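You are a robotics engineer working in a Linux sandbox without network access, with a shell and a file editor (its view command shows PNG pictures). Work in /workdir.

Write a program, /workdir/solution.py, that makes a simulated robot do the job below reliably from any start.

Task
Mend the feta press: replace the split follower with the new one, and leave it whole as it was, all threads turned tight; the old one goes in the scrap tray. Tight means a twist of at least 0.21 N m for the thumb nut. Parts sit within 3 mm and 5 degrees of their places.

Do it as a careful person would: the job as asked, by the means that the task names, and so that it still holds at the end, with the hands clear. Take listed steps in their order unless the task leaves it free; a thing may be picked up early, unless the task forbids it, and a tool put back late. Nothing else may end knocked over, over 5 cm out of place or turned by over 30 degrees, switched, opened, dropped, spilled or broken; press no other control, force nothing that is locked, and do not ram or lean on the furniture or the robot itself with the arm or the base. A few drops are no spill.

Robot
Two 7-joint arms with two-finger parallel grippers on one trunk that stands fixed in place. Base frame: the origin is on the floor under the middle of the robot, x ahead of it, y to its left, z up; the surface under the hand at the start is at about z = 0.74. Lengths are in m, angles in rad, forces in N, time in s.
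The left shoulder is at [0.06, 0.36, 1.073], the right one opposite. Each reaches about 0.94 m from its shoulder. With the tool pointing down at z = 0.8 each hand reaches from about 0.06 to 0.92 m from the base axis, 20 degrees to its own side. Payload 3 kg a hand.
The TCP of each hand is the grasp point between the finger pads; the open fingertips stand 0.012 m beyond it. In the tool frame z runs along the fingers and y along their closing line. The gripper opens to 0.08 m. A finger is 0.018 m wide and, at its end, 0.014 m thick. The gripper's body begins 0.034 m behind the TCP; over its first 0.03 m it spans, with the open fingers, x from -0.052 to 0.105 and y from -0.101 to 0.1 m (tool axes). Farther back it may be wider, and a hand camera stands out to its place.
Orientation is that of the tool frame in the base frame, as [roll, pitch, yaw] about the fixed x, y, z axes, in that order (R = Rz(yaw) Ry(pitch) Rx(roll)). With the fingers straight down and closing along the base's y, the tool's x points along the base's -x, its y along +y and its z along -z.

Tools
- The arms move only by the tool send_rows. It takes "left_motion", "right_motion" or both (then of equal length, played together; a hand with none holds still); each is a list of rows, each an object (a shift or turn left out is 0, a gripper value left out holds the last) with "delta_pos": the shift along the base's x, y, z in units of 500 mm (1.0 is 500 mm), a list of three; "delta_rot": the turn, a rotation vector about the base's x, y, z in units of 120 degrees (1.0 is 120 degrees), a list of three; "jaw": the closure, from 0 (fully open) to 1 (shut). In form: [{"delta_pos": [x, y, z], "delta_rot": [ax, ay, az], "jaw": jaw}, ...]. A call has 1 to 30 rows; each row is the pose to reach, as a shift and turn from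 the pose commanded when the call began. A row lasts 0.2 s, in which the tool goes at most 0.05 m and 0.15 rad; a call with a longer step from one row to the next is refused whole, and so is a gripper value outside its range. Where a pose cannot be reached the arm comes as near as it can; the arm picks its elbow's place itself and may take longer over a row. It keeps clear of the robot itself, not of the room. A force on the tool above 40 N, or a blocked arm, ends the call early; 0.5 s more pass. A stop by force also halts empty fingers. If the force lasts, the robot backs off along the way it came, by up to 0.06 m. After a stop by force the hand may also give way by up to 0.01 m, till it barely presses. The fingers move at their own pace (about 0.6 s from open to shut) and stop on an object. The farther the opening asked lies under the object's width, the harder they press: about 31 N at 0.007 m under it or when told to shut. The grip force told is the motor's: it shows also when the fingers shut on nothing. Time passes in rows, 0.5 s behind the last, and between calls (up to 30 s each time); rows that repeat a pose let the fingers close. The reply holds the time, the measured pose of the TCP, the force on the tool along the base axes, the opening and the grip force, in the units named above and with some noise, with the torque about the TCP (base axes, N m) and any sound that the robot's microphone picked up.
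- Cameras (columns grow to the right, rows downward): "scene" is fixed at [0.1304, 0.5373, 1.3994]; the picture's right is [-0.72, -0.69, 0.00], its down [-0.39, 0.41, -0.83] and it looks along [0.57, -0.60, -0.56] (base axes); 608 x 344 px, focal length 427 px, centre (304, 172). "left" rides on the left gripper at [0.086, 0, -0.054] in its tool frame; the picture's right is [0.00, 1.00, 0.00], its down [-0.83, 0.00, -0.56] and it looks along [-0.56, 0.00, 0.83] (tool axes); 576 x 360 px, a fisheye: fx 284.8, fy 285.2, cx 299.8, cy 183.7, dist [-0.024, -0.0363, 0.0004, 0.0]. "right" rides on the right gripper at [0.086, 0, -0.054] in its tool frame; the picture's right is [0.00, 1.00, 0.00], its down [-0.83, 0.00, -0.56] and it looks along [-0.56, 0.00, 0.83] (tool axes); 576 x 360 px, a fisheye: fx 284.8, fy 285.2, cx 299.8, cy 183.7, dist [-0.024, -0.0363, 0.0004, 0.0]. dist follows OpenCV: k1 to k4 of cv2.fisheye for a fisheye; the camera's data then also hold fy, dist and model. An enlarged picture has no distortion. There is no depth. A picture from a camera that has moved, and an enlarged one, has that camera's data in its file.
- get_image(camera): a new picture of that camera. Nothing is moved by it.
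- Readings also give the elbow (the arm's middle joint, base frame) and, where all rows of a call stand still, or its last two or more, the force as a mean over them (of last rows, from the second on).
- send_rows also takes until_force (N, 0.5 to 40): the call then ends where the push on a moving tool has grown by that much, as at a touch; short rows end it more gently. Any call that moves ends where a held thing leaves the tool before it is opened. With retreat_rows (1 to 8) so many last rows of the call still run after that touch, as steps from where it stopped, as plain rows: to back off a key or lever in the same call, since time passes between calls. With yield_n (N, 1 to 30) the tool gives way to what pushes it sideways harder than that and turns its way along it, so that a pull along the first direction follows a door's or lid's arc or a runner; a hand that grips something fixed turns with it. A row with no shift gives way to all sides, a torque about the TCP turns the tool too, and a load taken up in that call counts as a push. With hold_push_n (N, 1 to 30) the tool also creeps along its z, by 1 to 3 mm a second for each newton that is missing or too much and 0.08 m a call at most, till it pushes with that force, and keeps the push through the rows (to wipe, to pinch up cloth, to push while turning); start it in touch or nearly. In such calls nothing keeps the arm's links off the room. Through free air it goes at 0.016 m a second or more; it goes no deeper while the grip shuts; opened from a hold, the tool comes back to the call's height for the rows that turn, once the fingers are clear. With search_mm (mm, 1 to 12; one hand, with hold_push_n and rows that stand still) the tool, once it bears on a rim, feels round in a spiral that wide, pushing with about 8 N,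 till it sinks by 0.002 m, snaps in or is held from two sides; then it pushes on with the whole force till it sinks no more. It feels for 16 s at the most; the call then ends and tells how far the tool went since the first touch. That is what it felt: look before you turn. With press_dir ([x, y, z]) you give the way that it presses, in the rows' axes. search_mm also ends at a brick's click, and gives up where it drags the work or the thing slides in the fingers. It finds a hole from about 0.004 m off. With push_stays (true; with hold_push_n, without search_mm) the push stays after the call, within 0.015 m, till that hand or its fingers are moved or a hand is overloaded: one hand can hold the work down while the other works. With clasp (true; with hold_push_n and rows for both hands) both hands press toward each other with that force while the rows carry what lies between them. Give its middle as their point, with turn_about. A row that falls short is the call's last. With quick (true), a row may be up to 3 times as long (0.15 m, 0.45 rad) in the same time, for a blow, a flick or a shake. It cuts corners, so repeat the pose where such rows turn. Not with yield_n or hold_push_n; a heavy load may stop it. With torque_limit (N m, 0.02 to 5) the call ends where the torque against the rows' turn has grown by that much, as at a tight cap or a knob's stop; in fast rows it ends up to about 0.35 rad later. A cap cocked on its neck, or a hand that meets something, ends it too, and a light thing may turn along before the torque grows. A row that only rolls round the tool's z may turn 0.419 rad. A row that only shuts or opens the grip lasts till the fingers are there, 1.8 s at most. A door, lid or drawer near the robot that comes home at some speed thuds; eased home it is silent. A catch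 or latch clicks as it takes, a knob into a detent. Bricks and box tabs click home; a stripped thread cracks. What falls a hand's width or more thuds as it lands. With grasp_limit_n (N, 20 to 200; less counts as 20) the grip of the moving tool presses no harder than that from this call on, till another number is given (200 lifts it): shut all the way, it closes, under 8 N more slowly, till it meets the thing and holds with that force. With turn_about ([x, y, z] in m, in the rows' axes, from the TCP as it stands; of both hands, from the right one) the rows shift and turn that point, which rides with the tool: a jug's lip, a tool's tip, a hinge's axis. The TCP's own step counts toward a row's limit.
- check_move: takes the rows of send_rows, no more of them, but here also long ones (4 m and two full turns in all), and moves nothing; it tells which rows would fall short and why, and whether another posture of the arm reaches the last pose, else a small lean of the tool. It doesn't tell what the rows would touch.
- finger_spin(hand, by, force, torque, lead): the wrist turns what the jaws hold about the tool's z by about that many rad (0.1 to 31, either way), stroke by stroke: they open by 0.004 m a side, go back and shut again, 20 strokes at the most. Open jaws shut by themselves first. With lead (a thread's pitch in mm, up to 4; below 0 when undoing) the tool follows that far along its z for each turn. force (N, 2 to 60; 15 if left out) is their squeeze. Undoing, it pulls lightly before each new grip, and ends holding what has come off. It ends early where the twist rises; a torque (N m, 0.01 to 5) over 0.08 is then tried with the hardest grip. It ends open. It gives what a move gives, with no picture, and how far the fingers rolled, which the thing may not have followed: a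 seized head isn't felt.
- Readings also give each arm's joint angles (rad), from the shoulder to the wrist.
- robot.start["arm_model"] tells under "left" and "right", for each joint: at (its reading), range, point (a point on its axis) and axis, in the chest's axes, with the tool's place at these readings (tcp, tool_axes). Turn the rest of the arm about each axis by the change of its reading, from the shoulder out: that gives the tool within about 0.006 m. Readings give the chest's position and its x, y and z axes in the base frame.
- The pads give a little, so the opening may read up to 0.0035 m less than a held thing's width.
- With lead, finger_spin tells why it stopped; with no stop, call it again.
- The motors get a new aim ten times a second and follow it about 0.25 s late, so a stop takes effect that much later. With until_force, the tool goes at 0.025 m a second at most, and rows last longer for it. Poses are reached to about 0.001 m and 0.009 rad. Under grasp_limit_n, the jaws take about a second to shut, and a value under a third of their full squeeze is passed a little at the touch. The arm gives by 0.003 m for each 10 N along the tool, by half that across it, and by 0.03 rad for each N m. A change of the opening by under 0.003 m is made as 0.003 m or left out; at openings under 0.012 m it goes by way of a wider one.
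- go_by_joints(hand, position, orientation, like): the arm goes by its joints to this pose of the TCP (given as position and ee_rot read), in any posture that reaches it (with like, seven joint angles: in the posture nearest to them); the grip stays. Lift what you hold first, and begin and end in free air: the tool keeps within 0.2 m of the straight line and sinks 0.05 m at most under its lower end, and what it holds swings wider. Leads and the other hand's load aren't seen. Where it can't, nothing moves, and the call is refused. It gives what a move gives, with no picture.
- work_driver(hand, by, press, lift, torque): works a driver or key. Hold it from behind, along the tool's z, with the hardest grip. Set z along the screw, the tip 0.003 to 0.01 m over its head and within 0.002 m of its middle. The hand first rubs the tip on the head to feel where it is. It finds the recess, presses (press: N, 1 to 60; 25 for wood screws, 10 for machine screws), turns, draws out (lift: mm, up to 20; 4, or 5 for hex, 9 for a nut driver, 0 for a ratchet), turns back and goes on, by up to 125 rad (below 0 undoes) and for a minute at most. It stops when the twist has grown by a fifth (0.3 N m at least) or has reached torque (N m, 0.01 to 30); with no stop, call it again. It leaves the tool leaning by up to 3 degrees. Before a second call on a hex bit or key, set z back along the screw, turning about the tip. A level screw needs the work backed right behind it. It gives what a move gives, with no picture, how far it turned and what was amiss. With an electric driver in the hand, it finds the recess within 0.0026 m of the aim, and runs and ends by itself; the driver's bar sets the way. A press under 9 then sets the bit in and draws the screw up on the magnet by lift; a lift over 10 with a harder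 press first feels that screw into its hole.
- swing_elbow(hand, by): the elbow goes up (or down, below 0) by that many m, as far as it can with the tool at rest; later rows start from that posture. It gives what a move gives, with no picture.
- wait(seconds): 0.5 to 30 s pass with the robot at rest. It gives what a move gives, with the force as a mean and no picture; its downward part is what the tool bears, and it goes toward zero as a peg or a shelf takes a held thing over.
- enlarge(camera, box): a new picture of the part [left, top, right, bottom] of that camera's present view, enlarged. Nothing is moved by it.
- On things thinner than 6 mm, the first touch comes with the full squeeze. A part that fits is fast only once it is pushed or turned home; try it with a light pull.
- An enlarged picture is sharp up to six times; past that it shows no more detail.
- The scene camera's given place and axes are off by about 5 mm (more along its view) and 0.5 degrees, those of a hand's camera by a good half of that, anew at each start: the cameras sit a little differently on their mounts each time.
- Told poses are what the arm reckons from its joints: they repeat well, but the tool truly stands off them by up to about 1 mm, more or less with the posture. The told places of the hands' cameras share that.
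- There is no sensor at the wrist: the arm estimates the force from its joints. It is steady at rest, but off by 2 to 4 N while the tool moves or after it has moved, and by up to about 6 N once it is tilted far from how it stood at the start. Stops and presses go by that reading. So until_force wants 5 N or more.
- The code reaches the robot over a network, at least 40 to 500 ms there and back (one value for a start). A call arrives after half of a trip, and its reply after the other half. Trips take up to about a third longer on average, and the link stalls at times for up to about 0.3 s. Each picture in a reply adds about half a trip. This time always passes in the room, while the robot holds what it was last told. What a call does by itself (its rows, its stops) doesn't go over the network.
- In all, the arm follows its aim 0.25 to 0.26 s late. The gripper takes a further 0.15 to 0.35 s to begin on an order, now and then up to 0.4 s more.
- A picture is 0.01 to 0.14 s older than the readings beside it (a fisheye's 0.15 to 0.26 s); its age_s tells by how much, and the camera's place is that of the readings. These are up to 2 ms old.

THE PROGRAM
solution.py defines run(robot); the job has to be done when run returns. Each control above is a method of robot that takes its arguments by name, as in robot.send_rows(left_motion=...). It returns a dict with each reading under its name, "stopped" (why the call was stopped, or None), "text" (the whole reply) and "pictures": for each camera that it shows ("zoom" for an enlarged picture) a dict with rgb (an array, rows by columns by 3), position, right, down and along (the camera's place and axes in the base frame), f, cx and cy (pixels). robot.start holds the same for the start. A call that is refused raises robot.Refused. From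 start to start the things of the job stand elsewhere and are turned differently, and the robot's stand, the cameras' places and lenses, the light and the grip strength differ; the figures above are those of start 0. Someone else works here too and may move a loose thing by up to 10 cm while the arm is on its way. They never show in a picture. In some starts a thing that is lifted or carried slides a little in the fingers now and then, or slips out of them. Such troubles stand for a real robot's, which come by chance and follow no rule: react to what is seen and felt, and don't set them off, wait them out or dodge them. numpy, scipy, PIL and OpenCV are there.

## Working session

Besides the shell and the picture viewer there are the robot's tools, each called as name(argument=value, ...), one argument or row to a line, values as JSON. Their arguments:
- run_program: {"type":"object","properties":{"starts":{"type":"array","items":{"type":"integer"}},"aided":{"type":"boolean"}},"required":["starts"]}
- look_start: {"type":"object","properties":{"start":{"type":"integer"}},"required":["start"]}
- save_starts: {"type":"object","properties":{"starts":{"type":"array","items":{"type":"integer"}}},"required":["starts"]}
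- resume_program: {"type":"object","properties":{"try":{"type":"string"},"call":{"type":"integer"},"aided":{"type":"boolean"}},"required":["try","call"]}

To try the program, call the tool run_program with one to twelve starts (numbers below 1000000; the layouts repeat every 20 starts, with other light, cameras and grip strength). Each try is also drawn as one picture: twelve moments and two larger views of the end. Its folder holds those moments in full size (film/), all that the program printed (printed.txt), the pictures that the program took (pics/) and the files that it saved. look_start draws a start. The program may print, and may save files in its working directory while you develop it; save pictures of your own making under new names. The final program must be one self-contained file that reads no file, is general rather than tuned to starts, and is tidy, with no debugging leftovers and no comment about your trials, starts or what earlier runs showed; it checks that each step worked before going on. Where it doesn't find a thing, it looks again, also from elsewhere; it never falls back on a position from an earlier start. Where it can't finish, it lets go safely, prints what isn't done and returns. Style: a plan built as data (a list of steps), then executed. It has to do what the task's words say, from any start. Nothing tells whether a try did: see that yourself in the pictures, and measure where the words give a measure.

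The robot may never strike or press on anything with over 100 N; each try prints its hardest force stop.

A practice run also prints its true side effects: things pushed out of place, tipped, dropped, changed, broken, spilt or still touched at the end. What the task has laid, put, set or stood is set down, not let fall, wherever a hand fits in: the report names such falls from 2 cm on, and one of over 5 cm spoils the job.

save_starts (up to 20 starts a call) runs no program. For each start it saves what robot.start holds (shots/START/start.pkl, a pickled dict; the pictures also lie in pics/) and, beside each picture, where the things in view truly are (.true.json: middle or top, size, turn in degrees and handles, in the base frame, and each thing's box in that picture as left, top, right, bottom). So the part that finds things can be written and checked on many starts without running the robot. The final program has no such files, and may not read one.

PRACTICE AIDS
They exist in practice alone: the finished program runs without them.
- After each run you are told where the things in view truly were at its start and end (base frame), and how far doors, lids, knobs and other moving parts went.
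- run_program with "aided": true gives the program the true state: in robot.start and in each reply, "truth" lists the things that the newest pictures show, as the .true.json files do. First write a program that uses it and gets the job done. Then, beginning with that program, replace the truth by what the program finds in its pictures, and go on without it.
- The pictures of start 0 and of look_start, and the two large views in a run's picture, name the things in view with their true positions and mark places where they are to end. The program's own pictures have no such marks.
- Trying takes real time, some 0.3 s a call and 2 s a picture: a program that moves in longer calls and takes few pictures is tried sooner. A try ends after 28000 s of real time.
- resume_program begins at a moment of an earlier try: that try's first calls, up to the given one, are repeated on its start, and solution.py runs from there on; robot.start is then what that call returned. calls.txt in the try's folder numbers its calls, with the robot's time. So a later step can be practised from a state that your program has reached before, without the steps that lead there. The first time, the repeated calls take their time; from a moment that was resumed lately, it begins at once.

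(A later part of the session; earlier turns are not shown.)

run_program(
  starts=[0,1,3,17,8,9,10,11,13,14,16,19],
  aided=true,
)

```text
start 0: the program ran to its end; ended at 812 s after 409 calls; force stops 0; side effects: none; picture: runs/012_start0/film.png
truly, at the start (base frame, m): press base middle [0.636, -0.04, 0.828], turned -100.0 degrees; cheese hoop middle [0.636, -0.04, 0.799], turned -100.0 degrees; new follower middle [0.684, -0.253, 0.794], turned 167.0 degrees; crossbar middle [0.636, -0.04, 0.867], turned -100.0 degrees; nylon spacer middle [0.649, 0.034, 0.885], turned -100.0 degrees; nylon spacer middle [0.624, -0.114, 0.885], turned -100.0 degrees; thumb nut middle [0.649, 0.034, 0.903], turned -100.0 degrees; thumb nut middle [0.624, -0.114, 0.903], turned -100.0 degrees; split follower middle [0.636, -0.04, 0.814], turned -100.0 degrees; feta scrap top [0.687, 0.25, 0.753], turned -90.0 degrees; scrap tray middle [0.687, 0.25, 0.761], turned -90.0 degrees; press board middle [0.648, -0.005, 0.744], turned -90.0 degrees; press leaflet middle [0.901, -0.003, 0.873], turned -89.0 degrees
truly, at the end (base frame, m): press base middle [0.637, -0.039, 0.828], turned -100.0 degrees; cheese hoop middle [0.636, -0.041, 0.799], turned -100.0 degrees; new follower middle [0.684, -0.253, 0.794], turned 167.0 degrees; crossbar middle [0.637, -0.04, 0.867], turned -100.0 degrees; nylon spacer middle [0.649, 0.034, 0.885], turned -95.0 degrees; nylon spacer middle [0.624, -0.114, 0.885], turned -100.0 degrees; thumb nut middle [0.498, 0.058, 0.755], turned 173.0 degrees; thumb nut middle [0.624, -0.113, 0.903], turned -100.0 degrees; split follower middle [0.637, -0.039, 0.814], turned -100.0 degrees; feta scrap top [0.687, 0.25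, 0.753], turned -90.0 degrees; red t-shirt middle [0.718, -0.566, 0.772], its own corners (two of the hem, then the upper outer ends) [[0.639, -0.57, 0.741], [0.711, -0.562, 0.741], [0.767, -0.664, 0.741], [0.663, -0.489, 0.741]], the middle of its top edge [0.802, -0.588, 0.745], 20% lying open; scrap tray middle [0.687, 0.25, 0.761], turned -90.0 degrees
Trouble: the left nut has slipped from the left hand
Trouble: the fingers did not get round the left nut
Trouble: the fingers did not get round the left nut
Trouble: the fingers did not get round the left nut
Trouble: the fingers did not get round the left nut
Trouble: the fingers did not get round the left nut
Trouble: the fingers did not get round the left nut
Trouble: the fingers did not get round the left nut
Trouble: the fingers did not get round the left nut
Not done: unscrew the left thumb nut; unscrew the right thumb nut; take off the right spacer; take off the left spacer; take off the crossbar; take the hands away.

start 1: the program ran to its end; ended at 820 s after 455 calls; force stops 1, the hardest at 41 N; side effects: none; picture: runs/012_start1/film.png
truly, at the start (base frame, m): press base middle [0.55, 0.136, 0.828], turned -89.0 degrees; cheese hoop middle [0.55, 0.136, 0.799], turned -89.0 degrees; new follower middle [0.574, -0.155, 0.794], turned -120.0 degrees; crossbar middle [0.55, 0.136, 0.867], turned -89.0 degrees; nylon spacer middle [0.549, 0.211, 0.885], turned -89.0 degrees; nylon spacer middle [0.551, 0.061, 0.885], turned -89.0 degrees; thumb nut middle [0.549, 0.211, 0.903], turned -89.0 degrees; thumb nut middle [0.551, 0.061, 0.903], turned -89.0 degrees; split follower middle [0.55, 0.136, 0.814], turned -89.0 degrees; feta scrap top [0.632, 0.324, 0.753], turned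 -90.0 degrees; press board middle [0.59, 0.069, 0.744], turned -90.0 degrees; scrap tray middle [0.632, 0.324, 0.761], turned -90.0 degrees
truly, at the end (base frame, m): press base middle [0.551, 0.137, 0.828], turned -89.0 degrees; cheese hoop middle [0.553, 0.136, 0.799], turned -89.0 degrees; new follower middle [0.574, -0.155, 0.794], turned -120.0 degrees; crossbar middle [0.552, 0.137, 0.867], turned -89.0 degrees; nylon spacer middle [0.55, 0.212, 0.885], turned -74.0 degrees; nylon spacer middle [0.552, 0.062, 0.885], turned -85.0 degrees; thumb nut middle [0.407, 0.378, 0.748], turned 86.0 degrees; thumb nut middle [0.436, 0.106, 0.755], turned 30.0 degrees; split follower middle [0.551, 0.136, 0.814], turned -89.0 degrees; feta scrap top [0.632, 0.323, 0.753], turned -90.0 degrees; red t-shirt middle [0.668, -0.416, 0.772], its own corners (two of the hem, then the upper outer ends) [[0.589, -0.42, 0.741], [0.661, -0.412, 0.741], [0.717, -0.514, 0.741], [0.613, -0.339, 0.741]], the middle of its top edge [0.752, -0.438, 0.745], 20% lying open; scrap tray middle [0.632, 0.323, 0.761], turned -90.0 degrees
Trouble: the left nut has slipped from the left hand
Trouble: the right nut has slipped from the left hand
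Trouble: the fingers did not get round the right nut
Trouble: the fingers did not get round the right nut
Trouble: the fingers did not get round the right nut
Trouble: the fingers did not get round the right nut
Trouble: the fingers did not get round the right nut
Trouble: the left hand was stopped: stopped in row 5 (left hand): the force on the tool passed its limit at 41 N (the readings are from after the stop); the commanded pose is now the measured one
Trouble: the fingers did not get round the right nut
Trouble: the fingers did not get round the right nut
Not done: unscrew the right thumb nut; take off the right spacer; take off the left spacer; take off the crossbar; take the hands away.

start 3: the program ran to its end; ended at 605 s after 289 calls; force stops 4, the hardest at 60 N; side effects: none; picture: runs/012_start3/film.png
truly, at the start (base frame, m): press base middle [0.651, 0.048, 0.828], turned -100.0 degrees; cheese hoop middle [0.651, 0.048, 0.799], turned -100.0 degrees; new follower middle [0.633, -0.145, 0.794], turned 31.0 degrees; crossbar middle [0.651, 0.048, 0.867], turned -100.0 degrees; nylon spacer middle [0.664, 0.122, 0.885], turned -100.0 degrees; nylon spacer middle [0.638, -0.026, 0.885], turned -100.0 degrees; thumb nut middle [0.664, 0.122, 0.903], turned -100.0 degrees; thumb nut middle [0.638, -0.026, 0.903], turned -100.0 degrees; split follower middle [0.651, 0.048, 0.814], turned -100.0 degrees; feta scrap top [0.649, 0.3, 0.753], turned -86.0 degrees; scrap tray middle [0.649, 0.3, 0.761], turned -86.0 degrees; press board middle [0.624, 0.043, 0.744], turned -86.0 degrees; red t-shirt middle [0.718, -0.466, 0.772], its own corners (two of the hem, then the upper outer ends) [[0.639, -0.47, 0.741], [0.711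, -0.462, 0.741], [0.767, -0.564, 0.741], [0.663, -0.389, 0.741]], the middle of its top edge [0.802, -0.488, 0.745], 20% lying open
truly, at the end (base frame, m): press base middle [0.652, 0.048, 0.828], turned -100.0 degrees; cheese hoop middle [0.65, 0.049, 0.799], turned -100.0 degrees; new follower middle [0.633, -0.145, 0.794], turned 31.0 degrees; crossbar middle [0.651, 0.049, 0.867], turned -100.0 degrees; nylon spacer middle [0.665, 0.123, 0.885], turned -77.0 degrees; nylon spacer middle [0.639, -0.024, 0.885], turned -99.0 degrees; thumb nut middle [0.622, 0.114, 0.777], turned 157.0 degrees; thumb nut middle [0.639, -0.025, 0.903], turned -100.0 degrees; split follower middle [0.65, 0.049, 0.814], turned -100.0 degrees; feta scrap top [0.649, 0.3, 0.753], turned -86.0 degrees; scrap tray middle [0.649, 0.3, 0.761], turned -86.0 degrees; red t-shirt middle [0.718, -0.466, 0.772], its own corners (two of the hem, then the upper outer ends) [[0.639, -0.47, 0.741], [0.711, -0.462, 0.741], [0.767, -0.564, 0.741], [0.663, -0.389, 0.741]], the middle of its top edge [0.802, -0.488, 0.745], 20% lying open
Trouble: the left nut has slipped from the left hand
Trouble: the left hand was stopped: stopped in row 3 (left hand): the force on the tool passed its limit at 40 N (the readings are from after the stop); the commanded pose is now the measured one
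Trouble: the left hand was stopped: stopped in row 4 (left hand): the force on the tool passed its limit at 60 N (the readings are from after the stop); the commanded pose is now the measured one
Trouble: the fingers did not get round the left nut
Trouble: the left hand was stopped: stopped in row 4 (left hand): the force on the tool passed its limit at 42 N (the readings are from after the stop); the commanded pose is now the measured one
Trouble: the right hand was stopped: stopped in row 4 (right hand): the force on the tool passed its limit at 40 N (the readings are from after the stop); the commanded pose is now the measured one
Trouble: the right hand was stopped: the hand fell short of its aim
Trouble: the right hand was stopped: the hand fell short of its aim
Trouble: the right hand was stopped: the hand fell short of its aim
Not done: unscrew the left thumb nut; unscrew the right thumb nut; take off the right spacer; take off the left spacer; take off the crossbar; take the hands away.

start 17: the program ran to its end; ended at 558 s after 290 calls; force stops 6, the hardest at 40 N; side effects: none; picture: runs/012_start17/film.png
truly, at the start (base frame, m): press base middle [0.612, 0.076, 0.828], turned -104.0 degrees; cheese hoop middle [0.612, 0.076, 0.799], turned -104.0 degrees; new follower middle [0.554, -0.118, 0.794], turned -146.0 degrees; crossbar middle [0.612, 0.076, 0.867], turned -104.0 degrees; nylon spacer middle [0.63, 0.149, 0.885], turned -104.0 degrees; nylon spacer middle [0.593, 0.004, 0.885], turned -104.0 degrees; thumb nut middle [0.63, 0.149, 0.903], turned -104.0 degrees; thumb nut middle [0.593, 0.004, 0.903], turned -104.0 degrees; split follower middle [0.612, 0.076, 0.814], turned -104.0 degrees; feta scrap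 top [0.629, 0.296, 0.753], turned -89.0 degrees; scrap tray middle [0.629, 0.296, 0.761], turned -89.0 degrees; press board middle [0.594, 0.041, 0.744], turned -89.0 degrees
truly, at the end (base frame, m): press base middle [0.613, 0.08, 0.828], turned -104.0 degrees; cheese hoop middle [0.613, 0.079, 0.799], turned -104.0 degrees; new follower middle [0.554, -0.119, 0.794], turned -146.0 degrees; crossbar middle [0.612, 0.08, 0.867], turned -104.0 degrees; nylon spacer middle [0.63, 0.153, 0.885], turned -98.0 degrees; nylon spacer middle [0.595, 0.007, 0.885], turned -104.0 degrees; thumb nut middle [0.739, 0.093, 0.755], turned 19.0 degrees; thumb nut middle [0.595, 0.008, 0.903], turned -104.0 degrees; split follower middle [0.613, 0.079, 0.814], turned -104.0 degrees; feta scrap top [0.629, 0.296, 0.753], turned -89.0 degrees; red t-shirt middle [0.668, -0.465, 0.772], its own corners (two of the hem, then the upper outer ends) [[0.589, -0.47, 0.741], [0.661, -0.461, 0.741], [0.718, -0.564, 0.741], [0.613, -0.389, 0.741]], the middle of its top edge [0.752, -0.488, 0.745], 20% lying open; scrap tray middle [0.629, 0.296, 0.761], turned -89.0 degrees
Trouble: the hand was stopped while going round the left nut
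Trouble: the left nut has slipped from the left hand
Trouble: the left hand was stopped: stopped in row 4 (left hand): the force on the tool passed its limit at 40 N (the readings are from after the stop); the commanded pose is now the measured one
Trouble: the left nut is out of the left hand's reach
Trouble: the left nut is out of the left hand's reach
Trouble: the left hand was stopped: stopped in row 4 (left hand): the force on the tool passed its limit at 40 N (the readings are from after the stop); the commanded pose is now the measured one
Trouble: the left hand was stopped: stopped in row 3 (left hand): the force on the tool passed its limit at 40 N (the readings are from after the stop); the commanded pose is now the measured one
Trouble: the left hand was stopped: stopped in row 4 (left hand): the force on the tool passed its limit at 40 N (the readings are from after the stop); the commanded pose is now the measured one
Trouble: the right hand was stopped: stopped in row 4 (right hand): the force on the tool passed its limit at 40 N (the readings are from after the stop); the commanded pose is now the measured one
Trouble: the right hand was stopped: stopped in row 5 (right hand): the force on the tool passed its limit at 40 N (the readings are from after the stop); the commanded pose is now the measured one
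Not done: unscrew the left thumb nut; unscrew the right thumb nut; take off the right spacer; take off the left spacer; take off the crossbar; take the hands away.

start 8: the program ran to its end; ended at 1027 s after 668 calls; force stops 0; side effects: none; picture: runs/012_start8/film.png
truly, at the start (base frame, m): press base middle [0.604, -0.053, 0.828], turned -86.0 degrees; cheese hoop middle [0.604, -0.053, 0.799], turned -86.0 degrees; new follower middle [0.577, -0.258, 0.794], turned -172.0 degrees; crossbar middle [0.604, -0.053, 0.867], turned -86.0 degrees; nylon spacer middle [0.598, 0.022, 0.885], turned -86.0 degrees; nylon spacer middle [0.61, -0.128, 0.885], turned -86.0 degrees; thumb nut middle [0.598, 0.022, 0.903], turned -86.0 degrees; thumb nut middle [0.61, -0.128, 0.903], turned -86.0 degrees; split follower middle [0.604, -0.053, 0.814], turned -86.0 degrees; feta scrap top [0.617, 0.236, 0.753], turned -87.0 degrees; scrap tray middle [0.617, 0.236, 0.761], turned -87.0 degrees
truly, at the end (base frame, m): press base middle [0.603, -0.054, 0.828], turned -87.0 degrees; cheese hoop middle [0.602, -0.055, 0.799], turned -87.0 degrees; new follower middle [0.603, -0.055, 0.814], turned -122.0 degrees; crossbar middle [0.603, -0.054, 0.867], turned -87.0 degrees; nylon spacer middle [0.599, 0.02, 0.887], turned 36.0 degrees; nylon spacer middle [0.607, -0.129, 0.883], turned -86.0 degrees; thumb nut middle [0.599, 0.021, 0.905], turned 83.0 degrees; thumb nut middle [0.606, -0.129, 0.901], turned -74.0 degrees; split follower middle [0.616, 0.235, 0.798], turned -137.0 degrees; feta scrap top [0.617, 0.236, 0.753], turned -87.0 degrees; red t-shirt middle [0.668, -0.566, 0.772], its own corners (two of the hem, then the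 upper outer ends) [[0.589, -0.57, 0.741], [0.661, -0.562, 0.741], [0.717, -0.664, 0.741], [0.613, -0.489, 0.741]], the middle of its top edge [0.752, -0.588, 0.745], 20% lying open; scrap tray middle [0.617, 0.236, 0.761], turned -87.0 degrees
wring 0.09
wring 0.12
wring 0.12
wring 0.05
wring 0.06
wring 0.30
wring 0.17
wring 0.23
wring 0.24
wring 0.32
The press has its new follower and is tight again; the split one is in the scrap tray.

start 9: the program ran to its end; ended at 1148 s after 696 calls; force stops 0; side effects: none; picture: runs/012_start9/film.png
truly, at the start (base frame, m): press base middle [0.62, -0.021, 0.828], turned -85.0 degrees; cheese hoop middle [0.62, -0.021, 0.799], turned -85.0 degrees; new follower middle [0.625, -0.217, 0.794], turned 161.0 degrees; crossbar middle [0.62, -0.021, 0.867], turned -85.0 degrees; nylon spacer middle [0.614, 0.054, 0.885], turned -85.0 degrees; nylon spacer middle [0.627, -0.095, 0.885], turned -85.0 degrees; thumb nut middle [0.614, 0.054, 0.903], turned -85.0 degrees; thumb nut middle [0.627, -0.095, 0.903], turned -85.0 degrees; split follower middle [0.62, -0.021, 0.814], turned -85.0 degrees; feta scrap top [0.683, 0.239, 0.753], turned -91.0 degrees; scrap tray middle [0.683, 0.239, 0.761], turned -91.0 degrees; press board middle [0.638, -0.015, 0.744], turned -91.0 degrees; press leaflet middle [0.894, -0.107, 0.873], turned -90.0 degrees
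truly, at the end (base frame, m): press base middle [0.621, -0.068, 0.828], turned -85.0 degrees; cheese hoop middle [0.621, -0.066, 0.799], turned -85.0 degrees; new follower middle [0.621, -0.065, 0.814], turned -103.0 degrees; crossbar middle [0.621, -0.067, 0.867], turned -86.0 degrees; nylon spacer middle [0.615, 0.007, 0.885], turned -75.0 degrees; nylon spacer middle [0.626, -0.142, 0.885], turned -84.0 degrees; thumb nut middle [0.615, 0.007, 0.903], turned 74.0 degrees; thumb nut middle [0.627, -0.143, 0.903], turned -62.0 degrees; split follower middle [0.682, 0.238, 0.798], turned -45.0 degrees; feta scrap top [0.683, 0.239, 0.753], turned -91.0 degrees; red t-shirt middle [0.718, -0.566, 0.772], its own corners (two of the hem, then the upper outer ends) [[0.639, -0.57, 0.741], [0.711, -0.562, 0.741], [0.767, -0.664, 0.741], [0.663, -0.489, 0.741]], the middle of its top edge [0.802, -0.588, 0.745], 20% lying open
Trouble: the right hand was stopped: the hand fell short of its aim
Trouble: the hand was stopped while going round the left nut
wring 0.36
wring 0.22
wring 0.29
The press has its new follower and is tight again; the split one is in the scrap tray.

start 10: the program ran to its end; ended at 588 s after 222 calls; force stops 1, the hardest at 46 N; side effects: none; picture: runs/012_start10/film.png
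truly, at the start (base frame, m): press base middle [0.604, -0.075, 0.828], turned -87.0 degrees; cheese hoop middle [0.604, -0.075, 0.799], turned -87.0 degrees; new follower middle [0.615, -0.262, 0.794], turned 102.0 degrees; crossbar middle [0.604, -0.075, 0.867], turned -87.0 degrees; nylon spacer middle [0.6, 0.0, 0.885], turned -87.0 degrees; nylon spacer middle [0.608, -0.15, 0.885], turned -87.0 degrees; thumb nut middle [0.6, 0.0, 0.903], turned -87.0 degrees; thumb nut middle [0.608, -0.15, 0.903], turned -87.0 degrees; split follower middle [0.604, -0.075, 0.814], turned -87.0 degrees; feta scrap top [0.628, 0.18, 0.753], turned -91.0 degrees; scrap tray middle [0.628, 0.18, 0.761], turned -91.0 degrees; press leaflet middle [0.836, -0.116, 0.873], turned -90.0 degrees; red t-shirt middle [0.668, -0.565, 0.772], its own corners (two of the hem, then the upper outer ends) [[0.589, -0.57, 0.741], [0.661, -0.561, 0.741], [0.718, -0.664, 0.741], [0.613, -0.489, 0.741]], the middle of its top edge [0.752, -0.588, 0.745], 20% lying open; press board middle [0.585, -0.075, 0.744], turned -91.0 degrees
truly, at the end (base frame, m): press base middle [0.587, -0.11, 0.842], turned -99.0 degrees; cheese hoop middle [0.587, -0.113, 0.813], turned -99.0 degrees; new follower middle [0.615, -0.261, 0.794], turned 102.0 degrees; crossbar middle [0.589, -0.103, 0.88], turned -99.0 degrees; nylon spacer middle [0.601, -0.027, 0.886], turned -78.0 degrees; nylon spacer middle [0.577, -0.173, 0.91], turned -15.0 degrees; thumb nut middle [0.414, 0.167, 0.748], turned -158.0 degrees; thumb nut middle [0.578, -0.17, 0.933], turned -119.0 degrees; split follower middle [0.588, -0.109, 0.828], turned -101.0 degrees; feta scrap top [0.629, 0.18, 0.753], turned -91.0 degrees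; red t-shirt middle [0.668, -0.565, 0.772], its own corners (two of the hem, then the upper outer ends) [[0.589, -0.57, 0.741], [0.661, -0.561, 0.741], [0.718, -0.664, 0.741], [0.613, -0.489, 0.741]], the middle of its top edge [0.752, -0.588, 0.745], 20% lying open
Trouble: the right hand was stopped: the hand fell short of its aim
Trouble: the right hand was stopped: stopped in row 4 (right hand): the force on the tool passed its limit at 46 N (the readings are from after the stop); the commanded pose is now the measured one
Trouble: the press was not found
Trouble: the press was not found
Not done: unscrew the right thumb nut; take off the right spacer; take off the left spacer; take off the crossbar; put the split follower in the scrap tray; put the new follower in the hoop; put the crossbar back; put the left spacer back; put the right spacer back; screw on the right thumb nut; screw on the left thumb nut; tighten the left thumb nut; tighten the right thumb nut; take the hands away.

start 11: the program ran to its end; ended at 1100 s after 715 calls; force stops 0; side effects: none; picture: runs/012_start11/film.png
truly, at the start (base frame, m): press base middle [0.603, -0.047, 0.828], turned -103.0 degrees; cheese hoop middle [0.603, -0.047, 0.799], turned -103.0 degrees; new follower middle [0.567, -0.235, 0.794], turned -79.0 degrees; crossbar middle [0.603, -0.047, 0.867], turned -103.0 degrees; nylon spacer middle [0.619, 0.026, 0.885], turned -103.0 degrees; nylon spacer middle [0.586, -0.12, 0.885], turned -103.0 degrees; thumb nut middle [0.619, 0.026, 0.903], turned -103.0 degrees; thumb nut middle [0.586, -0.12, 0.903], turned -103.0 degrees; split follower middle [0.603, -0.047, 0.814], turned -103.0 degrees; feta scrap top [0.621, 0.198, 0.753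], turned -90.0 degrees; scrap tray middle [0.621, 0.198, 0.761], turned -90.0 degrees; press board middle [0.583, -0.058, 0.744], turned -90.0 degrees; press leaflet middle [0.838, -0.206, 0.873], turned -91.0 degrees
truly, at the end (base frame, m): press base middle [0.604, -0.047, 0.828], turned -103.0 degrees; cheese hoop middle [0.604, -0.048, 0.799], turned -103.0 degrees; new follower middle [0.604, -0.049, 0.814], turned -67.0 degrees; crossbar middle [0.605, -0.048, 0.867], turned -103.0 degrees; nylon spacer middle [0.622, 0.026, 0.885], turned -100.0 degrees; nylon spacer middle [0.588, -0.12, 0.885], turned -103.0 degrees; thumb nut middle [0.621, 0.026, 0.903], turned -26.0 degrees; thumb nut middle [0.587, -0.12, 0.903], turned -5.0 degrees; split follower middle [0.621, 0.195, 0.798], turned -137.0 degrees; feta scrap top [0.621, 0.197, 0.753], turned -90.0 degrees; red t-shirt middle [0.668, -0.615, 0.772], its own corners (two of the hem, then the upper outer ends) [[0.589, -0.62, 0.741], [0.661, -0.611, 0.741], [0.718, -0.714, 0.741], [0.613, -0.539, 0.741]], the middle of its top edge [0.752, -0.638, 0.745], 20% lying open; scrap tray middle [0.621, 0.197, 0.761], turned -90.0 degrees
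wring 0.19
wring 0.30
wring 0.23
wring 0.31
The press has its new follower and is tight again; the split one is in the scrap tray.

start 13: the program ran to its end; ended at 931 s after 598 calls; force stops 0; side effects: none; picture: runs/012_start13/film.png
truly, at the start (base frame, m): press base middle [0.575, 0.132, 0.828], turned -89.0 degrees; cheese hoop middle [0.575, 0.132, 0.799], turned -89.0 degrees; new follower middle [0.595, -0.114, 0.794], turned 36.0 degrees; crossbar middle [0.575, 0.132, 0.867], turned -89.0 degrees; nylon spacer middle [0.573, 0.207, 0.885], turned -89.0 degrees; nylon spacer middle [0.577, 0.057, 0.885], turned -89.0 degrees; thumb nut middle [0.573, 0.207, 0.903], turned -89.0 degrees; thumb nut middle [0.577, 0.057, 0.903], turned -89.0 degrees; split follower middle [0.575, 0.132, 0.814], turned -89.0 degrees; feta scrap top [0.635, 0.356, 0.753], turned -90.0 degrees; press leaflet middle [0.856, 0.052, 0.873], turned -88.0 degrees; press board middle [0.594, 0.102, 0.744], turned -90.0 degrees; scrap tray middle [0.635, 0.356, 0.761], turned -90.0 degrees
truly, at the end (base frame, m): press base middle [0.574, 0.134, 0.828], turned -89.0 degrees; cheese hoop middle [0.574, 0.132, 0.799], turned -89.0 degrees; new follower middle [0.574, 0.132, 0.814], turned -11.0 degrees; crossbar middle [0.575, 0.133, 0.867], turned -90.0 degrees; nylon spacer middle [0.574, 0.209, 0.885], turned -70.0 degrees; nylon spacer middle [0.575, 0.058, 0.885], turned -87.0 degrees; thumb nut middle [0.573, 0.209, 0.903], turned 59.0 degrees; thumb nut middle [0.575, 0.059, 0.903], turned 112.0 degrees; split follower middle [0.633, 0.355, 0.798], turned -44.0 degrees; feta scrap top [0.635, 0.356, 0.753], turned -90.0 degrees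; red t-shirt middle [0.668, -0.465, 0.772], its own corners (two of the hem, then the upper outer ends) [[0.589, -0.47, 0.741], [0.661, -0.461, 0.741], [0.718, -0.564, 0.741], [0.613, -0.389, 0.741]], the middle of its top edge [0.752, -0.488, 0.745], 20% lying open; scrap tray middle [0.635, 0.356, 0.761], turned -90.0 degrees
wring 0.38
wring 0.41
The press has its new follower and is tight again; the split one is in the scrap tray.

start 14: the program ran to its end; ended at 1028 s after 623 calls; force stops 0; side effects: none; picture: runs/012_start14/film.png
truly, at the start (base frame, m): press base middle [0.61, 0.01, 0.828], turned -99.0 degrees; cheese hoop middle [0.61, 0.01, 0.799], turned -99.0 degrees; new follower middle [0.545, -0.248, 0.794], turned 81.0 degrees; crossbar middle [0.61, 0.01, 0.867], turned -99.0 degrees; nylon spacer middle [0.621, 0.084, 0.885], turned -99.0 degrees; nylon spacer middle [0.599, -0.064, 0.885], turned -99.0 degrees; thumb nut middle [0.621, 0.084, 0.903], turned -99.0 degrees; thumb nut middle [0.599, -0.064, 0.903], turned -99.0 degrees; split follower middle [0.61, 0.01, 0.814], turned -99.0 degrees; feta scrap top [0.629, 0.208, 0.753], turned -89.0 degrees; press board middle [0.595, -0.048, 0.744], turned -89.0 degrees; scrap tray middle [0.629, 0.208, 0.761], turned -89.0 degrees
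truly, at the end (base frame, m): press base middle [0.611, 0.009, 0.828], turned -98.0 degrees; cheese hoop middle [0.612, 0.011, 0.799], turned -98.0 degrees; new follower middle [0.611, 0.011, 0.814], turned 121.0 degrees; crossbar middle [0.611, 0.009, 0.867], turned -98.0 degrees; nylon spacer middle [0.623, 0.084, 0.885], turned -89.0 degrees; nylon spacer middle [0.601, -0.065, 0.885], turned -97.0 degrees; thumb nut middle [0.622, 0.083, 0.903], turned 35.0 degrees; thumb nut middle [0.601, -0.065, 0.903], turned -47.0 degrees; split follower middle [0.627, 0.208, 0.798], turned -115.0 degrees; feta scrap top [0.629, 0.209, 0.753], turned -89.0 degrees; red t-shirt middle [0.668, -0.516, 0.772], its own corners (two of the hem, then the upper outer ends) [[0.589, -0.52, 0.741], [0.661, -0.512, 0.741], [0.717, -0.614, 0.741], [0.613, -0.439, 0.741]], the middle of its top edge [0.752, -0.538, 0.745], 20% lying open; scrap tray middle [0.629, 0.209, 0.761], turned -89.0 degrees
wring 0.37
wring 0.21
wring 0.19
wring 0.28
The press has its new follower and is tight again; the split one is in the scrap tray.

start 16: the program ran to its end; ended at 949 s after 634 calls; force stops 0; side effects: none; picture: runs/012_start16/film.png
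truly, at the start (base frame, m): press base middle [0.605, -0.05, 0.828], turned -105.0 degrees; cheese hoop middle [0.605, -0.05, 0.799], turned -105.0 degrees; new follower middle [0.582, -0.31, 0.794], turned -162.0 degrees; crossbar middle [0.605, -0.05, 0.867], turned -105.0 degrees; nylon spacer middle [0.624, 0.023, 0.885], turned -105.0 degrees; nylon spacer middle [0.586, -0.122, 0.885], turned -105.0 degrees; thumb nut middle [0.624, 0.023, 0.903], turned -105.0 degrees; thumb nut middle [0.586, -0.122, 0.903], turned -105.0 degrees; split follower middle [0.605, -0.05, 0.814], turned -105.0 degrees; feta scrap top [0.622, 0.195, 0.753], turned -88.0 degrees; scrap tray middle [0.622, 0.195, 0.761], turned -88.0 degrees; press board middle [0.589, -0.061, 0.744], turned -88.0 degrees
truly, at the end (base frame, m): press base middle [0.607, -0.049, 0.828], turned -106.0 degrees; cheese hoop middle [0.607, -0.049, 0.799], turned -106.0 degrees; new follower middle [0.607, -0.05, 0.814], turned -129.0 degrees; crossbar middle [0.607, -0.049, 0.867], turned -106.0 degrees; nylon spacer middle [0.629, 0.023, 0.885], turned -69.0 degrees; nylon spacer middle [0.587, -0.121, 0.885], turned -104.0 degrees; thumb nut middle [0.628, 0.023, 0.903], turned -154.0 degrees; thumb nut middle [0.586, -0.121, 0.903], turned 145.0 degrees; split follower middle [0.621, 0.196, 0.798], turned -139.0 degrees; feta scrap top [0.622, 0.195, 0.753], turned -88.0 degrees; red t-shirt middle [0.668, -0.566, 0.772], its own corners (two of the hem, then the upper outer ends) [[0.589, -0.57, 0.741], [0.661, -0.562, 0.741], [0.717, -0.664, 0.741], [0.613, -0.489, 0.741]], the middle of its top edge [0.752, -0.588, 0.745], 20% lying open; scrap tray middle [0.622, 0.195, 0.761], turned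 -88.0 degrees
wring 0.24
wring 0.22
wring 0.28
wring 0.31
The press has its new follower and is tight again; the split one is in the scrap tray.

start 19: the program ran to its end; ended at 1370 s after 827 calls; force stops 0; side effects: none; picture: runs/012_start19/film.png
truly, at the start (base frame, m): press base middle [0.665, -0.078, 0.828], turned -99.0 degrees; cheese hoop middle [0.665, -0.078, 0.799], turned -99.0 degrees; new follower middle [0.634, -0.24, 0.794], turned 180.0 degrees; crossbar middle [0.665, -0.078, 0.867], turned -99.0 degrees; nylon spacer middle [0.676, -0.003, 0.885], turned -99.0 degrees; nylon spacer middle [0.653, -0.152, 0.885], turned -99.0 degrees; thumb nut middle [0.676, -0.003, 0.903], turned -99.0 degrees; thumb nut middle [0.653, -0.152, 0.903], turned -99.0 degrees; split follower middle [0.665, -0.078, 0.814], turned -99.0 degrees; feta scrap top [0.682, 0.203, 0.753], turned -93.0 degrees; press board middle [0.627, -0.049, 0.744], turned -93.0 degrees; red t-shirt middle [0.718, -0.515, 0.772], its own corners (two of the hem, then the upper outer ends) [[0.639, -0.52, 0.741], [0.711, -0.511, 0.741], [0.768, -0.614, 0.741], [0.663, -0.439, 0.741]], the middle of its top edge [0.802, -0.538, 0.745], 20% lying open; scrap tray middle [0.682, 0.203, 0.761], turned -93.0 degrees
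truly, at the end (base frame, m): press base middle [0.664, -0.08, 0.828], turned -99.0 degrees; cheese hoop middle [0.665, -0.079, 0.799], turned -99.0 degrees; new follower middle [0.664, -0.079, 0.814], turned -175.0 degrees; crossbar middle [0.664, -0.08, 0.867], turned -99.0 degrees; nylon spacer middle [0.675, -0.005, 0.885], turned -68.0 degrees; nylon spacer middle [0.652, -0.154, 0.885], turned -91.0 degrees; thumb nut middle [0.675, -0.006, 0.903], turned 176.0 degrees; thumb nut middle [0.653, -0.154, 0.903], turned 124.0 degrees; split follower middle [0.683, 0.203, 0.798], turned -138.0 degrees; feta scrap top [0.682, 0.204, 0.753], turned -93.0 degrees; red t-shirt middle [0.718, -0.515, 0.772], its own corners (two of the hem, then the upper outer ends) [[0.639, -0.52, 0.741], [0.711, -0.511, 0.741], [0.768, -0.614, 0.741], [0.663, -0.439, 0.741]], the middle of its top edge [0.802, -0.538, 0.745], 20% lying open
Trouble: the hand was stopped while going round the right nut
wring 0.21
wring 0.21
wring 0.16
wring 0.23
wring 0.24
wring 0.19
wring 0.21
wring 0.28
wring 0.12
wring 0.04
wring 0.22
wring 0.23
wring 0.22
wring 0.31
The press has its new follower and is tight again; the split one is in the scrap tray.
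```

```bash
cd /workdir; grep -B26 -A14 -m1 "TROUBLE" runs/012_start10/log.txt | cut -c1-175; echo; grep -B14 -A8 "TROUBLE" runs/012_start9/log.txt | cut -c1-175
```

```text
 223.4   #125 r n2 o43 [606.6, -148.8, 908.7] y-0.65 e [-0.2, -0.1, -0.4] F [-0.2, 1.3, 0.4] Tz 0.09 w43.0 j7 1.14 
 223.4  GAUGE 044_r_right_nut OK 0.72 [606.8, -148.1, 895.1] d [0.1, 0.6, -0.0] yaw 3.1 tilt 0.6  TRUE d[-1.2, 1.8, 0.1] tilt 0
 225.6   #127 r n0 o0 [606.7, -148.7, 908.7] y-0.65 e [-0.1, 0.0, -0.4] F [-0.4, 0.8, -0.1] Tz 0.07 w31.4 j7 1.14 
 228.3   #128 r n10  [606.7, -150.2, 909.4] y-3.01 e [-0.1, -1.5, -0.5] F [0.0, -4.9, -0.2] Tz -0.13 w29.3 j7 -2.47 
 231.8   #129 r n10 o43 [606.3, -148.8, 909.9] y-0.37 e [-0.5, -0.1, 0.0] F [-0.2, 0.4, 0.9] Tz -0.04 w43.3 j7 0.89 
 231.8  GAUGE 045_r_right_nut OK 0.78 [604.2, -149.8, 895.7] d [-2.6, -1.7, 0.6] yaw 3.1 tilt 0.4  TRUE d[-0.8, 1.1, -0.3] tilt 0
 233.5   #131 r n0 o0 [606.4, -151.3, 909.5] y-0.37 e [-0.4, -2.6, -0.4] F [-2.2, -5.5, 1.4] Tz -0.02 w31.2 j7 0.88 
 236.2   #132 r n10  [605.7, -151.4, 910.2] y-2.73 e [-1.1, -2.7, -0.5] F [-4.0, -7.0, -0.7] Tz -0.02 w31.1 j7 -2.73 
 239.9   #133 r n10 o43 [606.3, -148.5, 911.2] y-0.35 e [-0.5, 0.2, 0.5] F [0.0, -0.3, 0.3] Tz -0.09 w43.1 j7 0.87 
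 239.9  GAUGE 046_r_right_nut OK 0.76 [606.2, -150.5, 896.2] d [2.0, -0.6, 0.5] yaw 3.1 tilt 0.3  TRUE d[0.2, 0.6, 0.2] tilt 0
 242.2   #135 r n0 o0 [606.3, -151.4, 910.5] y-0.35 e [-0.5, -2.7, -0.2] F [-0.4, -6.5, 1.9] Tz -0.08 w31.2 j7 0.86 
 244.9   #136 r n10  [606.9, -151.3, 911.5] y-2.71 e [0.1, -2.6, 0.0] F [2.8, -3.3, 0.9] Tz 0.05 w31.2 j7 -2.75 
 248.4   #137 r n10 o43 [606.0, -149.1, 910.9] y-0.35 e [-0.8, -0.4, -0.6] F [2.2, 0.3, 0.7] Tz -0.03 w43.2 j7 0.86 
 248.4  GAUGE 047_r_right_nut OK 0.76 [605.4, -150.3, 897.7] d [-0.7, 0.1, 1.5] yaw 3.1 tilt 0.5  TRUE d[-0.5, 1.6, 0.7] tilt 0
 250.6   #139 r n0 o0 [606.2, -152.0, 911.1] y-0.35 e [-0.6, -3.3, -0.4] F [0.4, -6.9, 0.2] Tz 0.11 w31.1 j7 0.85 
 253.3   #140 r n10  [606.9, -152.0, 911.6] y-2.71 e [0.1, -3.3, -0.6] F [1.3, -6.7, -0.1] Tz 0.02 w31.0 j7 -2.76 
 257.1   #141 r n10 o43 [606.5, -148.8, 911.9] y-0.36 e [-0.3, -0.1, -0.3] F [-0.3, -0.2, -0.7] Tz 0.02 w43.0 j7 0.87 
 257.1  GAUGE 048_r_right_nut OK 0.77 [606.0, -151.5, 898.1] d [0.5, -1.2, 0.4] yaw 3.1 tilt 0.4  TRUE d[0.0, 0.5, 0.1] tilt 0
 258.8   #143 r n0 o0 [606.3, -152.5, 911.5] y-0.36 e [-0.5, -3.8, -0.7] F [-1.6, -6.0, -0.1] Tz 0.0 w30.8 j7 0.86 
 261.5   #144 r n10  [606.6, -153.5, 912.6] y-2.72 e [-0.2, -4.8, -0.4] F [-3.1, -8.8, -0.4] Tz -0.02 w29.3 j7 -2.76 
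 265.2   #145 r n10 o43 [605.8, -148.0, 913.2] y-0.38 e [-1.0, 0.7, 0.2] F [-1.1, -0.6, 0.5] Tz -0.09 w43.3 j7 0.88 
 265.2  GAUGE 049_r_right_nut OK 0.77 [607.6, -153.2, 898.8] d [1.6, -1.7, 0.7] yaw 3.1 tilt 0.4  TRUE d[-0.4, -0.2, -0.2] tilt 0
 266.9   #147 r n0 o0 [606.2, -152.4, 912.8] y-0.38 e [-0.6, -3.7, -0.2] F [-0.5, -8.6, 1.3] Tz -0.1 w29.1 j7 0.87 
 269.6   #148 r n10  [607.8, -153.1, 913.9] y-2.73 e [1.0, -4.4, 0.1] F [1.1, -10.1, 1.4] Tz -0.05 w29.1 j7 -2.76 
 270.9   #149 r n3  [605.6, -149.9, 955.3] y-2.73 e [-1.2, -1.2, 0.3] F [-0.8, -0.8, -11.0] Tz -0.08 w30.2 j7 -2.80 
 276.8   #150 r n22 o51 [606.8, -155.4, 967.6] y0.57 e [0.0, 0.0, 0.0] F [-14.5, -13.5, 26.4] Tz 0.78 w50.7 j7 -0.08 STOP the hand fell short of its aim
 276.8 TROUBLE Trouble('the right hand was stopped: the hand fell short of its aim') 
 276.8 STEP recover
 279.3   #152 r n2 o51 [607.0, -155.7, 966.8] y0.57 e [0.2, -0.3, -0.8] F [-14.3, -13.6, 25.0] Tz 0.81 w50.7 j7 -0.08 
 279.3 STEP take_off right nut
 280.8   #153 r n6 o51 [610.0, -158.3, 967.7] y0.39 e [0.0, 0.0, 0.0] F [0.1, -6.5, 2.5] Tz 0.01 w50.3 j7 0.08 STOP stopped in row 4 (right hand): the force on the tool passed
 280.8 TROUBLE Trouble('the right hand was stopped: stopped in row 4 (right hand): the force on the tool passed its limit at 46 N (the readings are from after the stop); the c
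 280.8 STEP recover
 283.3   #155 r n2 o50 [609.9, -158.0, 967.7] y0.39 e [-0.1, 0.3, 0.0] F [-1.1, -6.6, 4.1] Tz 0.06 w50.3 j7 0.08 
 283.3 STEP take_off right nut
 285.2   #156 r n4 o51 [606.1, -150.9, 952.6] y-0.00 e [-1.6, 2.3, -2.2] F [0.5, -1.2, 0.7] Tz -0.09 w51.3 j7 0.50 
 285.2  GAUGE 050_r_right_nut FAIL 0.18 [600.2, -153.7, 897.7] d [-7.3, -0.5, -1.1] yaw 3.1 tilt 0.8  TRUE d[34.2, 21.4, -25.3] tilt 8
 287.7   #158 r n4 o80 [541.0, -75.7, 1012.4] y0.00 e [-2.5, 2.6, -2.6] F [0.8, -0.3, -0.4] Tz 0.0 w80.0 j7 0.59 
 287.7  SEEK 051_r_seek_press False  cpu 4.3
 295.7   #160 r n13 o80 [603.3, -136.2, 1012.7] y1.60 e [-1.9, 2.1, -2.3] F [-1.5, -0.1, -0.1] Tz -0.03 w80.0 j7 -1.09 
 295.7  SEEK 052_r_seek_press False  cpu 4.3

 765.6   #432 r n10 o43 [627.6, -146.7, 911.1] y-2.84 e [-0.1, -0.3, -0.4] F [-3.7, -0.3, 0.3] Tz 0.03 w43.4 j7 -2.46 
 765.6  GAUGE 126_r_right_nut OK 0.75 [628.3, -149.0, 897.4] d [0.3, -0.4, -0.5] yaw 25.4 tilt 0.7  TRUE d[0.2, -0.0, -0.6] tilt 0
 769.6   #434 r n10 o0 [628.4, -149.8, 910.1] y-0.48 e [0.7, -3.4, -0.6] F [1.7, -7.3, -0.3] Tz 0.01 w29.4 j7 1.18 
 773.4   #435 r n10 o43 [627.6, -146.9, 909.8] y-2.84 e [-0.1, -0.5, -0.9] F [-0.7, -1.0, -1.4] Tz -0.04 w43.4 j7 -2.45 
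 773.4  GAUGE 127_r_right_nut OK 0.74 [628.0, -149.2, 896.7] d [-0.3, -0.2, -0.7] yaw 25.4 tilt 0.7  TRUE d[-1.1, 0.8, -0.3] tilt 0
 777.3   #437 r n10 o0 [628.5, -150.0, 909.0] y-0.48 e [0.8, -3.6, -0.9] F [-1.1, -7.1, 1.5] Tz 0.04 w29.4 j7 1.18 
 781.5   #438 r n10 o43 [627.8, -146.6, 910.1] y-2.83 e [0.1, -0.2, 0.2] F [-2.1, -0.2, 0.4] Tz 0.05 w43.4 j7 -2.46 
 781.5  GAUGE 128_r_right_nut OK 0.74 [628.3, -149.5, 895.8] d [0.3, -0.3, -0.9] yaw 25.4 tilt 0.7  TRUE d[-0.8, 0.5, -0.2] tilt 0
 785.4   #440 r n10 o0 [628.4, -150.4, 908.8] y-0.47 e [0.7, -4.0, -0.3] F [-0.5, -7.4, 2.2] Tz 0.04 w29.4 j7 1.18 
 789.2   #441 r n10 o43 [628.0, -146.7, 908.8] y-2.83 e [0.3, -0.3, -0.3] F [-2.0, 0.3, 0.7] Tz 0.06 w43.4 j7 -2.45 
 789.2  GAUGE 129_r_right_nut OK 0.73 [628.3, -150.0, 895.2] d [0.0, -0.6, -0.6] yaw 25.4 tilt 0.7  TRUE d[-0.8, 0.9, 0.2] tilt 0
 791.9   #443 r n4 o0 [629.2, -151.4, 908.5] y2.22 e [0.0, 0.0, 0.0] F [-0.8, -10.2, 2.7] Tz 0.07 w29.4 j7 -1.29 STOP the hand fell short of its aim
 793.7   #444 r n0 o43 [629.2, -151.6, 908.4] y2.22 e [0.0, -0.2, -0.1] F [-1.8, 0.1, -0.1] Tz 0.04 w43.4 j7 -1.29 
 795.1   #445 r n3  [627.7, -146.4, 948.5] y2.22 e [0.0, 0.0, 0.0] F [-2.5, -0.8, -1.0] Tz 0.1 w43.4 j7 -1.32 STOP the hand fell short of its aim
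 795.1 TROUBLE Trouble('the right hand was stopped: the hand fell short of its aim') 
 795.1 STEP recover
 797.7   #447 r n2 o43 [627.6, -146.6, 955.0] y2.22 e [-0.1, -0.2, -0.0] F [-0.7, -1.9, -1.6] Tz -0.05 w43.4 j7 -1.32 
 797.7 STEP run_down right nut 0.0
 802.3   #448 r n17 o51 [628.2, -150.0, 955.0] y-0.00 e [0.0, 0.1, -0.0] F [-0.9, -0.3, -0.7] Tz 0.06 w51.2 j7 0.69 
 803.5   #449 r n2  [628.2, -150.0, 950.7] y-0.00 e [0.0, 0.1, -0.5] F [-2.3, 0.2, 0.9] Tz 0.08 w51.2 j7 0.69 
 803.5  GAUGE 130_r_right_nut OK 0.82 [627.5, -150.7, 895.7] d [-0.8, -0.7, 0.4] yaw 25.4 tilt 0.7  TRUE d[-1.4, 0.3, 0.7] tilt 0
 806.8   #451 r n10  [627.8, -151.2, 909.9] y-0.00 e [0.1, -0.5, 0.2] F [-1.9, -1.8, 1.2] Tz -0.08 w51.2 j7 0.73 
 806.8  GAUGE 131_r_right_nut OK 0.76 [627.1, -150.7, 895.2] d [-0.4, 0.0, -0.5] yaw 25.4 tilt 0.6  TRUE d[-1.8, 0.3, 0.2] tilt 0
--
 879.0   #492 r n10 o0 [613.3, 0.6, 914.6] y-1.15 e [-0.7, 1.7, -0.2] F [-1.9, 0.1, -0.1] Tz 0.0 w31.2 j7 1.17 
 882.4   #493 r n10 o43 [613.7, -1.3, 914.4] y2.77 e [-0.3, -0.2, -0.4] F [-2.6, 0.6, 0.4] Tz 0.04 w43.2 j7 -2.49 
 882.4  GAUGE 143_r_left_nut OK 0.77 [613.0, 0.3, 900.8] d [-0.5, 0.7, -0.7] yaw -165.2 tilt 0.8  TRUE d[-0.1, 0.3, -0.2] tilt 0
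 886.3   #495 r n10 o0 [613.5, 1.0, 913.7] y-1.16 e [-0.5, 2.1, -0.3] F [-0.1, 2.7, 3.1] Tz 0.03 w31.2 j7 1.18 
 889.9   #496 r n10 o43 [613.9, -0.9, 914.3] y2.77 e [-0.1, 0.2, 0.3] F [-3.9, 0.6, 1.9] Tz 0.1 w43.2 j7 -2.51 
 889.9  GAUGE 144_r_left_nut OK 0.78 [613.5, 0.6, 899.8] d [0.5, 0.2, -1.0] yaw -165.2 tilt 0.7  TRUE d[-0.6, -0.4, -0.2] tilt 0
 893.8   #498 r n10 o0 [613.5, 1.9, 913.5] y-1.16 e [-0.5, 3.0, 0.2] F [-1.3, 5.6, 1.2] Tz -0.02 w30.9 j7 1.18 
 897.6   #499 r n10 o43 [614.2, -1.5, 913.6] y2.77 e [0.2, -0.4, 0.3] F [-0.9, -0.6, 1.5] Tz 0.13 w42.9 j7 -2.52 
 897.6  GAUGE 145_r_left_nut OK 0.78 [613.4, 1.5, 898.8] d [-0.2, 0.9, -1.0] yaw -165.2 tilt 0.7  TRUE d[-0.7, 0.5, -0.2] tilt 0
 901.9   #501 r n10 o0 [612.6, 3.3, 912.3] y-1.16 e [-1.4, 4.4, -0.2] F [-2.0, 7.4, 0.7] Tz 0.12 w29.4 j7 1.18 
 905.7   #502 r n10 o43 [613.9, -1.4, 912.2] y2.76 e [-0.1, -0.3, -0.3] F [-1.6, 1.7, -0.5] Tz 0.0 w43.4 j7 -2.52 
 905.7  GAUGE 146_r_left_nut OK 0.79 [612.9, 2.9, 898.5] d [-0.5, 1.4, -0.4] yaw -165.2 tilt 0.7  TRUE d[-0.2, 0.9, 0.5] tilt 0
 909.4   #504 r n10 o0 [613.1, 4.1, 912.5] y-1.16 e [0.0, 0.0, 0.0] F [-0.6, 8.5, 1.8] Tz -0.02 w29.4 j7 1.17 STOP the hand fell short of its aim
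 913.6   #505 r n10 o43 [613.5, -1.3, 911.6] y2.77 e [0.0, 0.0, 0.0] F [-0.7, 0.2, 2.0] Tz 0.08 w43.4 j7 -2.52 STOP the hand fell short of its aim
 913.6 TROUBLE Trouble('the hand was stopped while going round the left nut') 
 913.6 STEP recover
 916.4   #507 r n3 o43 [613.7, -1.1, 954.3] y2.77 e [0.2, 0.2, -0.7] F [-2.5, -0.3, -1.7] Tz 0.02 w43.4 j7 -2.49 
 916.4 STEP run_down left nut 0.0012
 921.4   #508 r n21  [420.4, -460.2, 1049.5] y0.00 e [0.4, -0.2, -0.5] F [-1.3, 1.3, -0.2] Tz 0.08 w43.4 j7 -0.74 
 925.2   #509 l n14 o51 [612.6, 2.4, 954.1] y0.00 e [-0.1, -0.5, -0.4] F [-0.5, 0.1, -0.7] Tz 0.01 w51.2 j7 0.90 
 925.2  GAUGE 147_l_left_nut OK 0.83 [612.2, 3.6, 897.8] d [-0.7, 0.7, -0.6] yaw -165.2 tilt 0.7  TRUE d[-1.7, 0.6, -0.2] tilt 0
 928.6   #511 l n10  [612.0, 3.5, 911.8] y0.00 e [-0.3, -0.1, -0.0] F [-0.8, 1.5, 1.5] Tz 0.27 w51.2 j7 0.94 
 928.6  GAUGE 148_l_left_nut OK 0.76 [612.7, 4.1, 897.9] d [0.5, 0.5, 0.1] yaw -165.2 tilt 0.5  TRUE d[-1.2, 1.1, -0.1] tilt 0
```

```bash
cd /workdir; grep -B6 -A3 -m1 "TROUBLE" runs/012_start19/log.txt | cut -c1-200; echo; grep -B6 -A3 -m1 "TROUBLE" runs/012_start17/log.txt | cut -c1-200
```

```text
 316.3   #154 r n10  [652.4, -153.0, 914.3] y-2.68 e [0.0, -3.7, -0.2] F [-3.9, -9.1, 5.2] Tz 0.02 w29.4 j7 -2.75 
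 320.4   #155 r n10 o43 [652.0, -149.5, 914.2] y-0.33 e [-0.4, -0.2, -0.3] F [1.2, -0.1, 1.8] Tz 0.02 w43.4 j7 0.85 
 320.4  GAUGE 051_r_right_nut OK 0.77 [649.9, -153.2, 900.3] d [-2.2, -0.7, 0.8] yaw -8.6 tilt 0.5  TRUE d[-0.0, 1.8, 0.3] tilt 0
 322.5   #157 r n0 o0 [652.6, -154.9, 914.6] y-0.33 e [0.0, 0.0, 0.0] F [-2.9, -10.1, 2.2] Tz -0.08 w30.4 j7 0.85 STOP the hand fell short of its aim
 325.4   #158 r n10  [652.4, -155.6, 918.0] y-2.69 e [-0.2, -0.7, 2.6] F [-6.9, -14.1, 8.6] Tz 0.0 w29.0 j7 -2.75 
 329.8   #159 r n10 o43 [652.0, -149.2, 915.6] y-0.33 e [0.0, 0.0, 0.0] F [1.0, -2.9, 2.0] Tz 0.02 w43.4 j7 0.86 STOP the hand fell short of its aim
 329.8 TROUBLE Trouble('the hand was stopped while going round the right nut') 
 329.8 STEP recover
 332.6   #161 r n2 o43 [652.0, -148.8, 955.2] y-0.33 e [0.0, 0.4, 0.2] F [-0.2, 0.5, 0.2] Tz 0.04 w43.0 j7 0.83 
 332.6 STEP take_off right nut

 159.4   #91 l n10  [631.5, 152.0, 917.1] y0.80 e [1.8, 3.6, 1.2] F [3.5, 9.7, 2.2] Tz 0.02 w29.4 j7 1.17 
 163.6   #92 l n10 o43 [629.6, 147.1, 916.4] y-3.11 e [-0.1, -1.3, 0.5] F [0.1, -0.5, 0.7] Tz 0.02 w43.3 j7 -2.52 
 163.6  GAUGE 038_l_left_nut OK 0.74 [631.6, 151.9, 901.9] d [0.9, 0.0, 1.5] yaw -14.2 tilt 0.5  TRUE d[0.5, -0.1, -0.1] tilt 0
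 165.5   #94 l n0 o0 [630.7, 151.9, 916.8] y-3.11 e [1.0, 3.5, 0.9] F [1.8, 8.8, 1.4] Tz 0.07 w29.4 j7 -2.52 
 168.1   #95 l n10  [631.6, 152.6, 918.7] y0.82 e [0.0, 0.0, 0.0] F [-0.2, 13.7, 4.1] Tz -0.12 w29.4 j7 1.17 STOP the hand fell short of its aim
 172.1   #96 l n10 o43 [629.6, 147.3, 916.7] y-3.12 e [0.0, 0.0, 0.0] F [-1.2, 1.2, 1.9] Tz 0.06 w43.3 j7 -2.51 STOP the hand fell short of its aim
 172.1 TROUBLE Trouble('the hand was stopped while going round the left nut') 
 172.1 STEP recover
 175.1   #98 l n2 o44 [629.4, 148.2, 955.1] y-3.12 e [-0.2, 0.9, 0.1] F [0.2, -0.7, 1.4] Tz 0.05 w43.3 j7 -2.54 
 175.1 STEP take_off left nut
```

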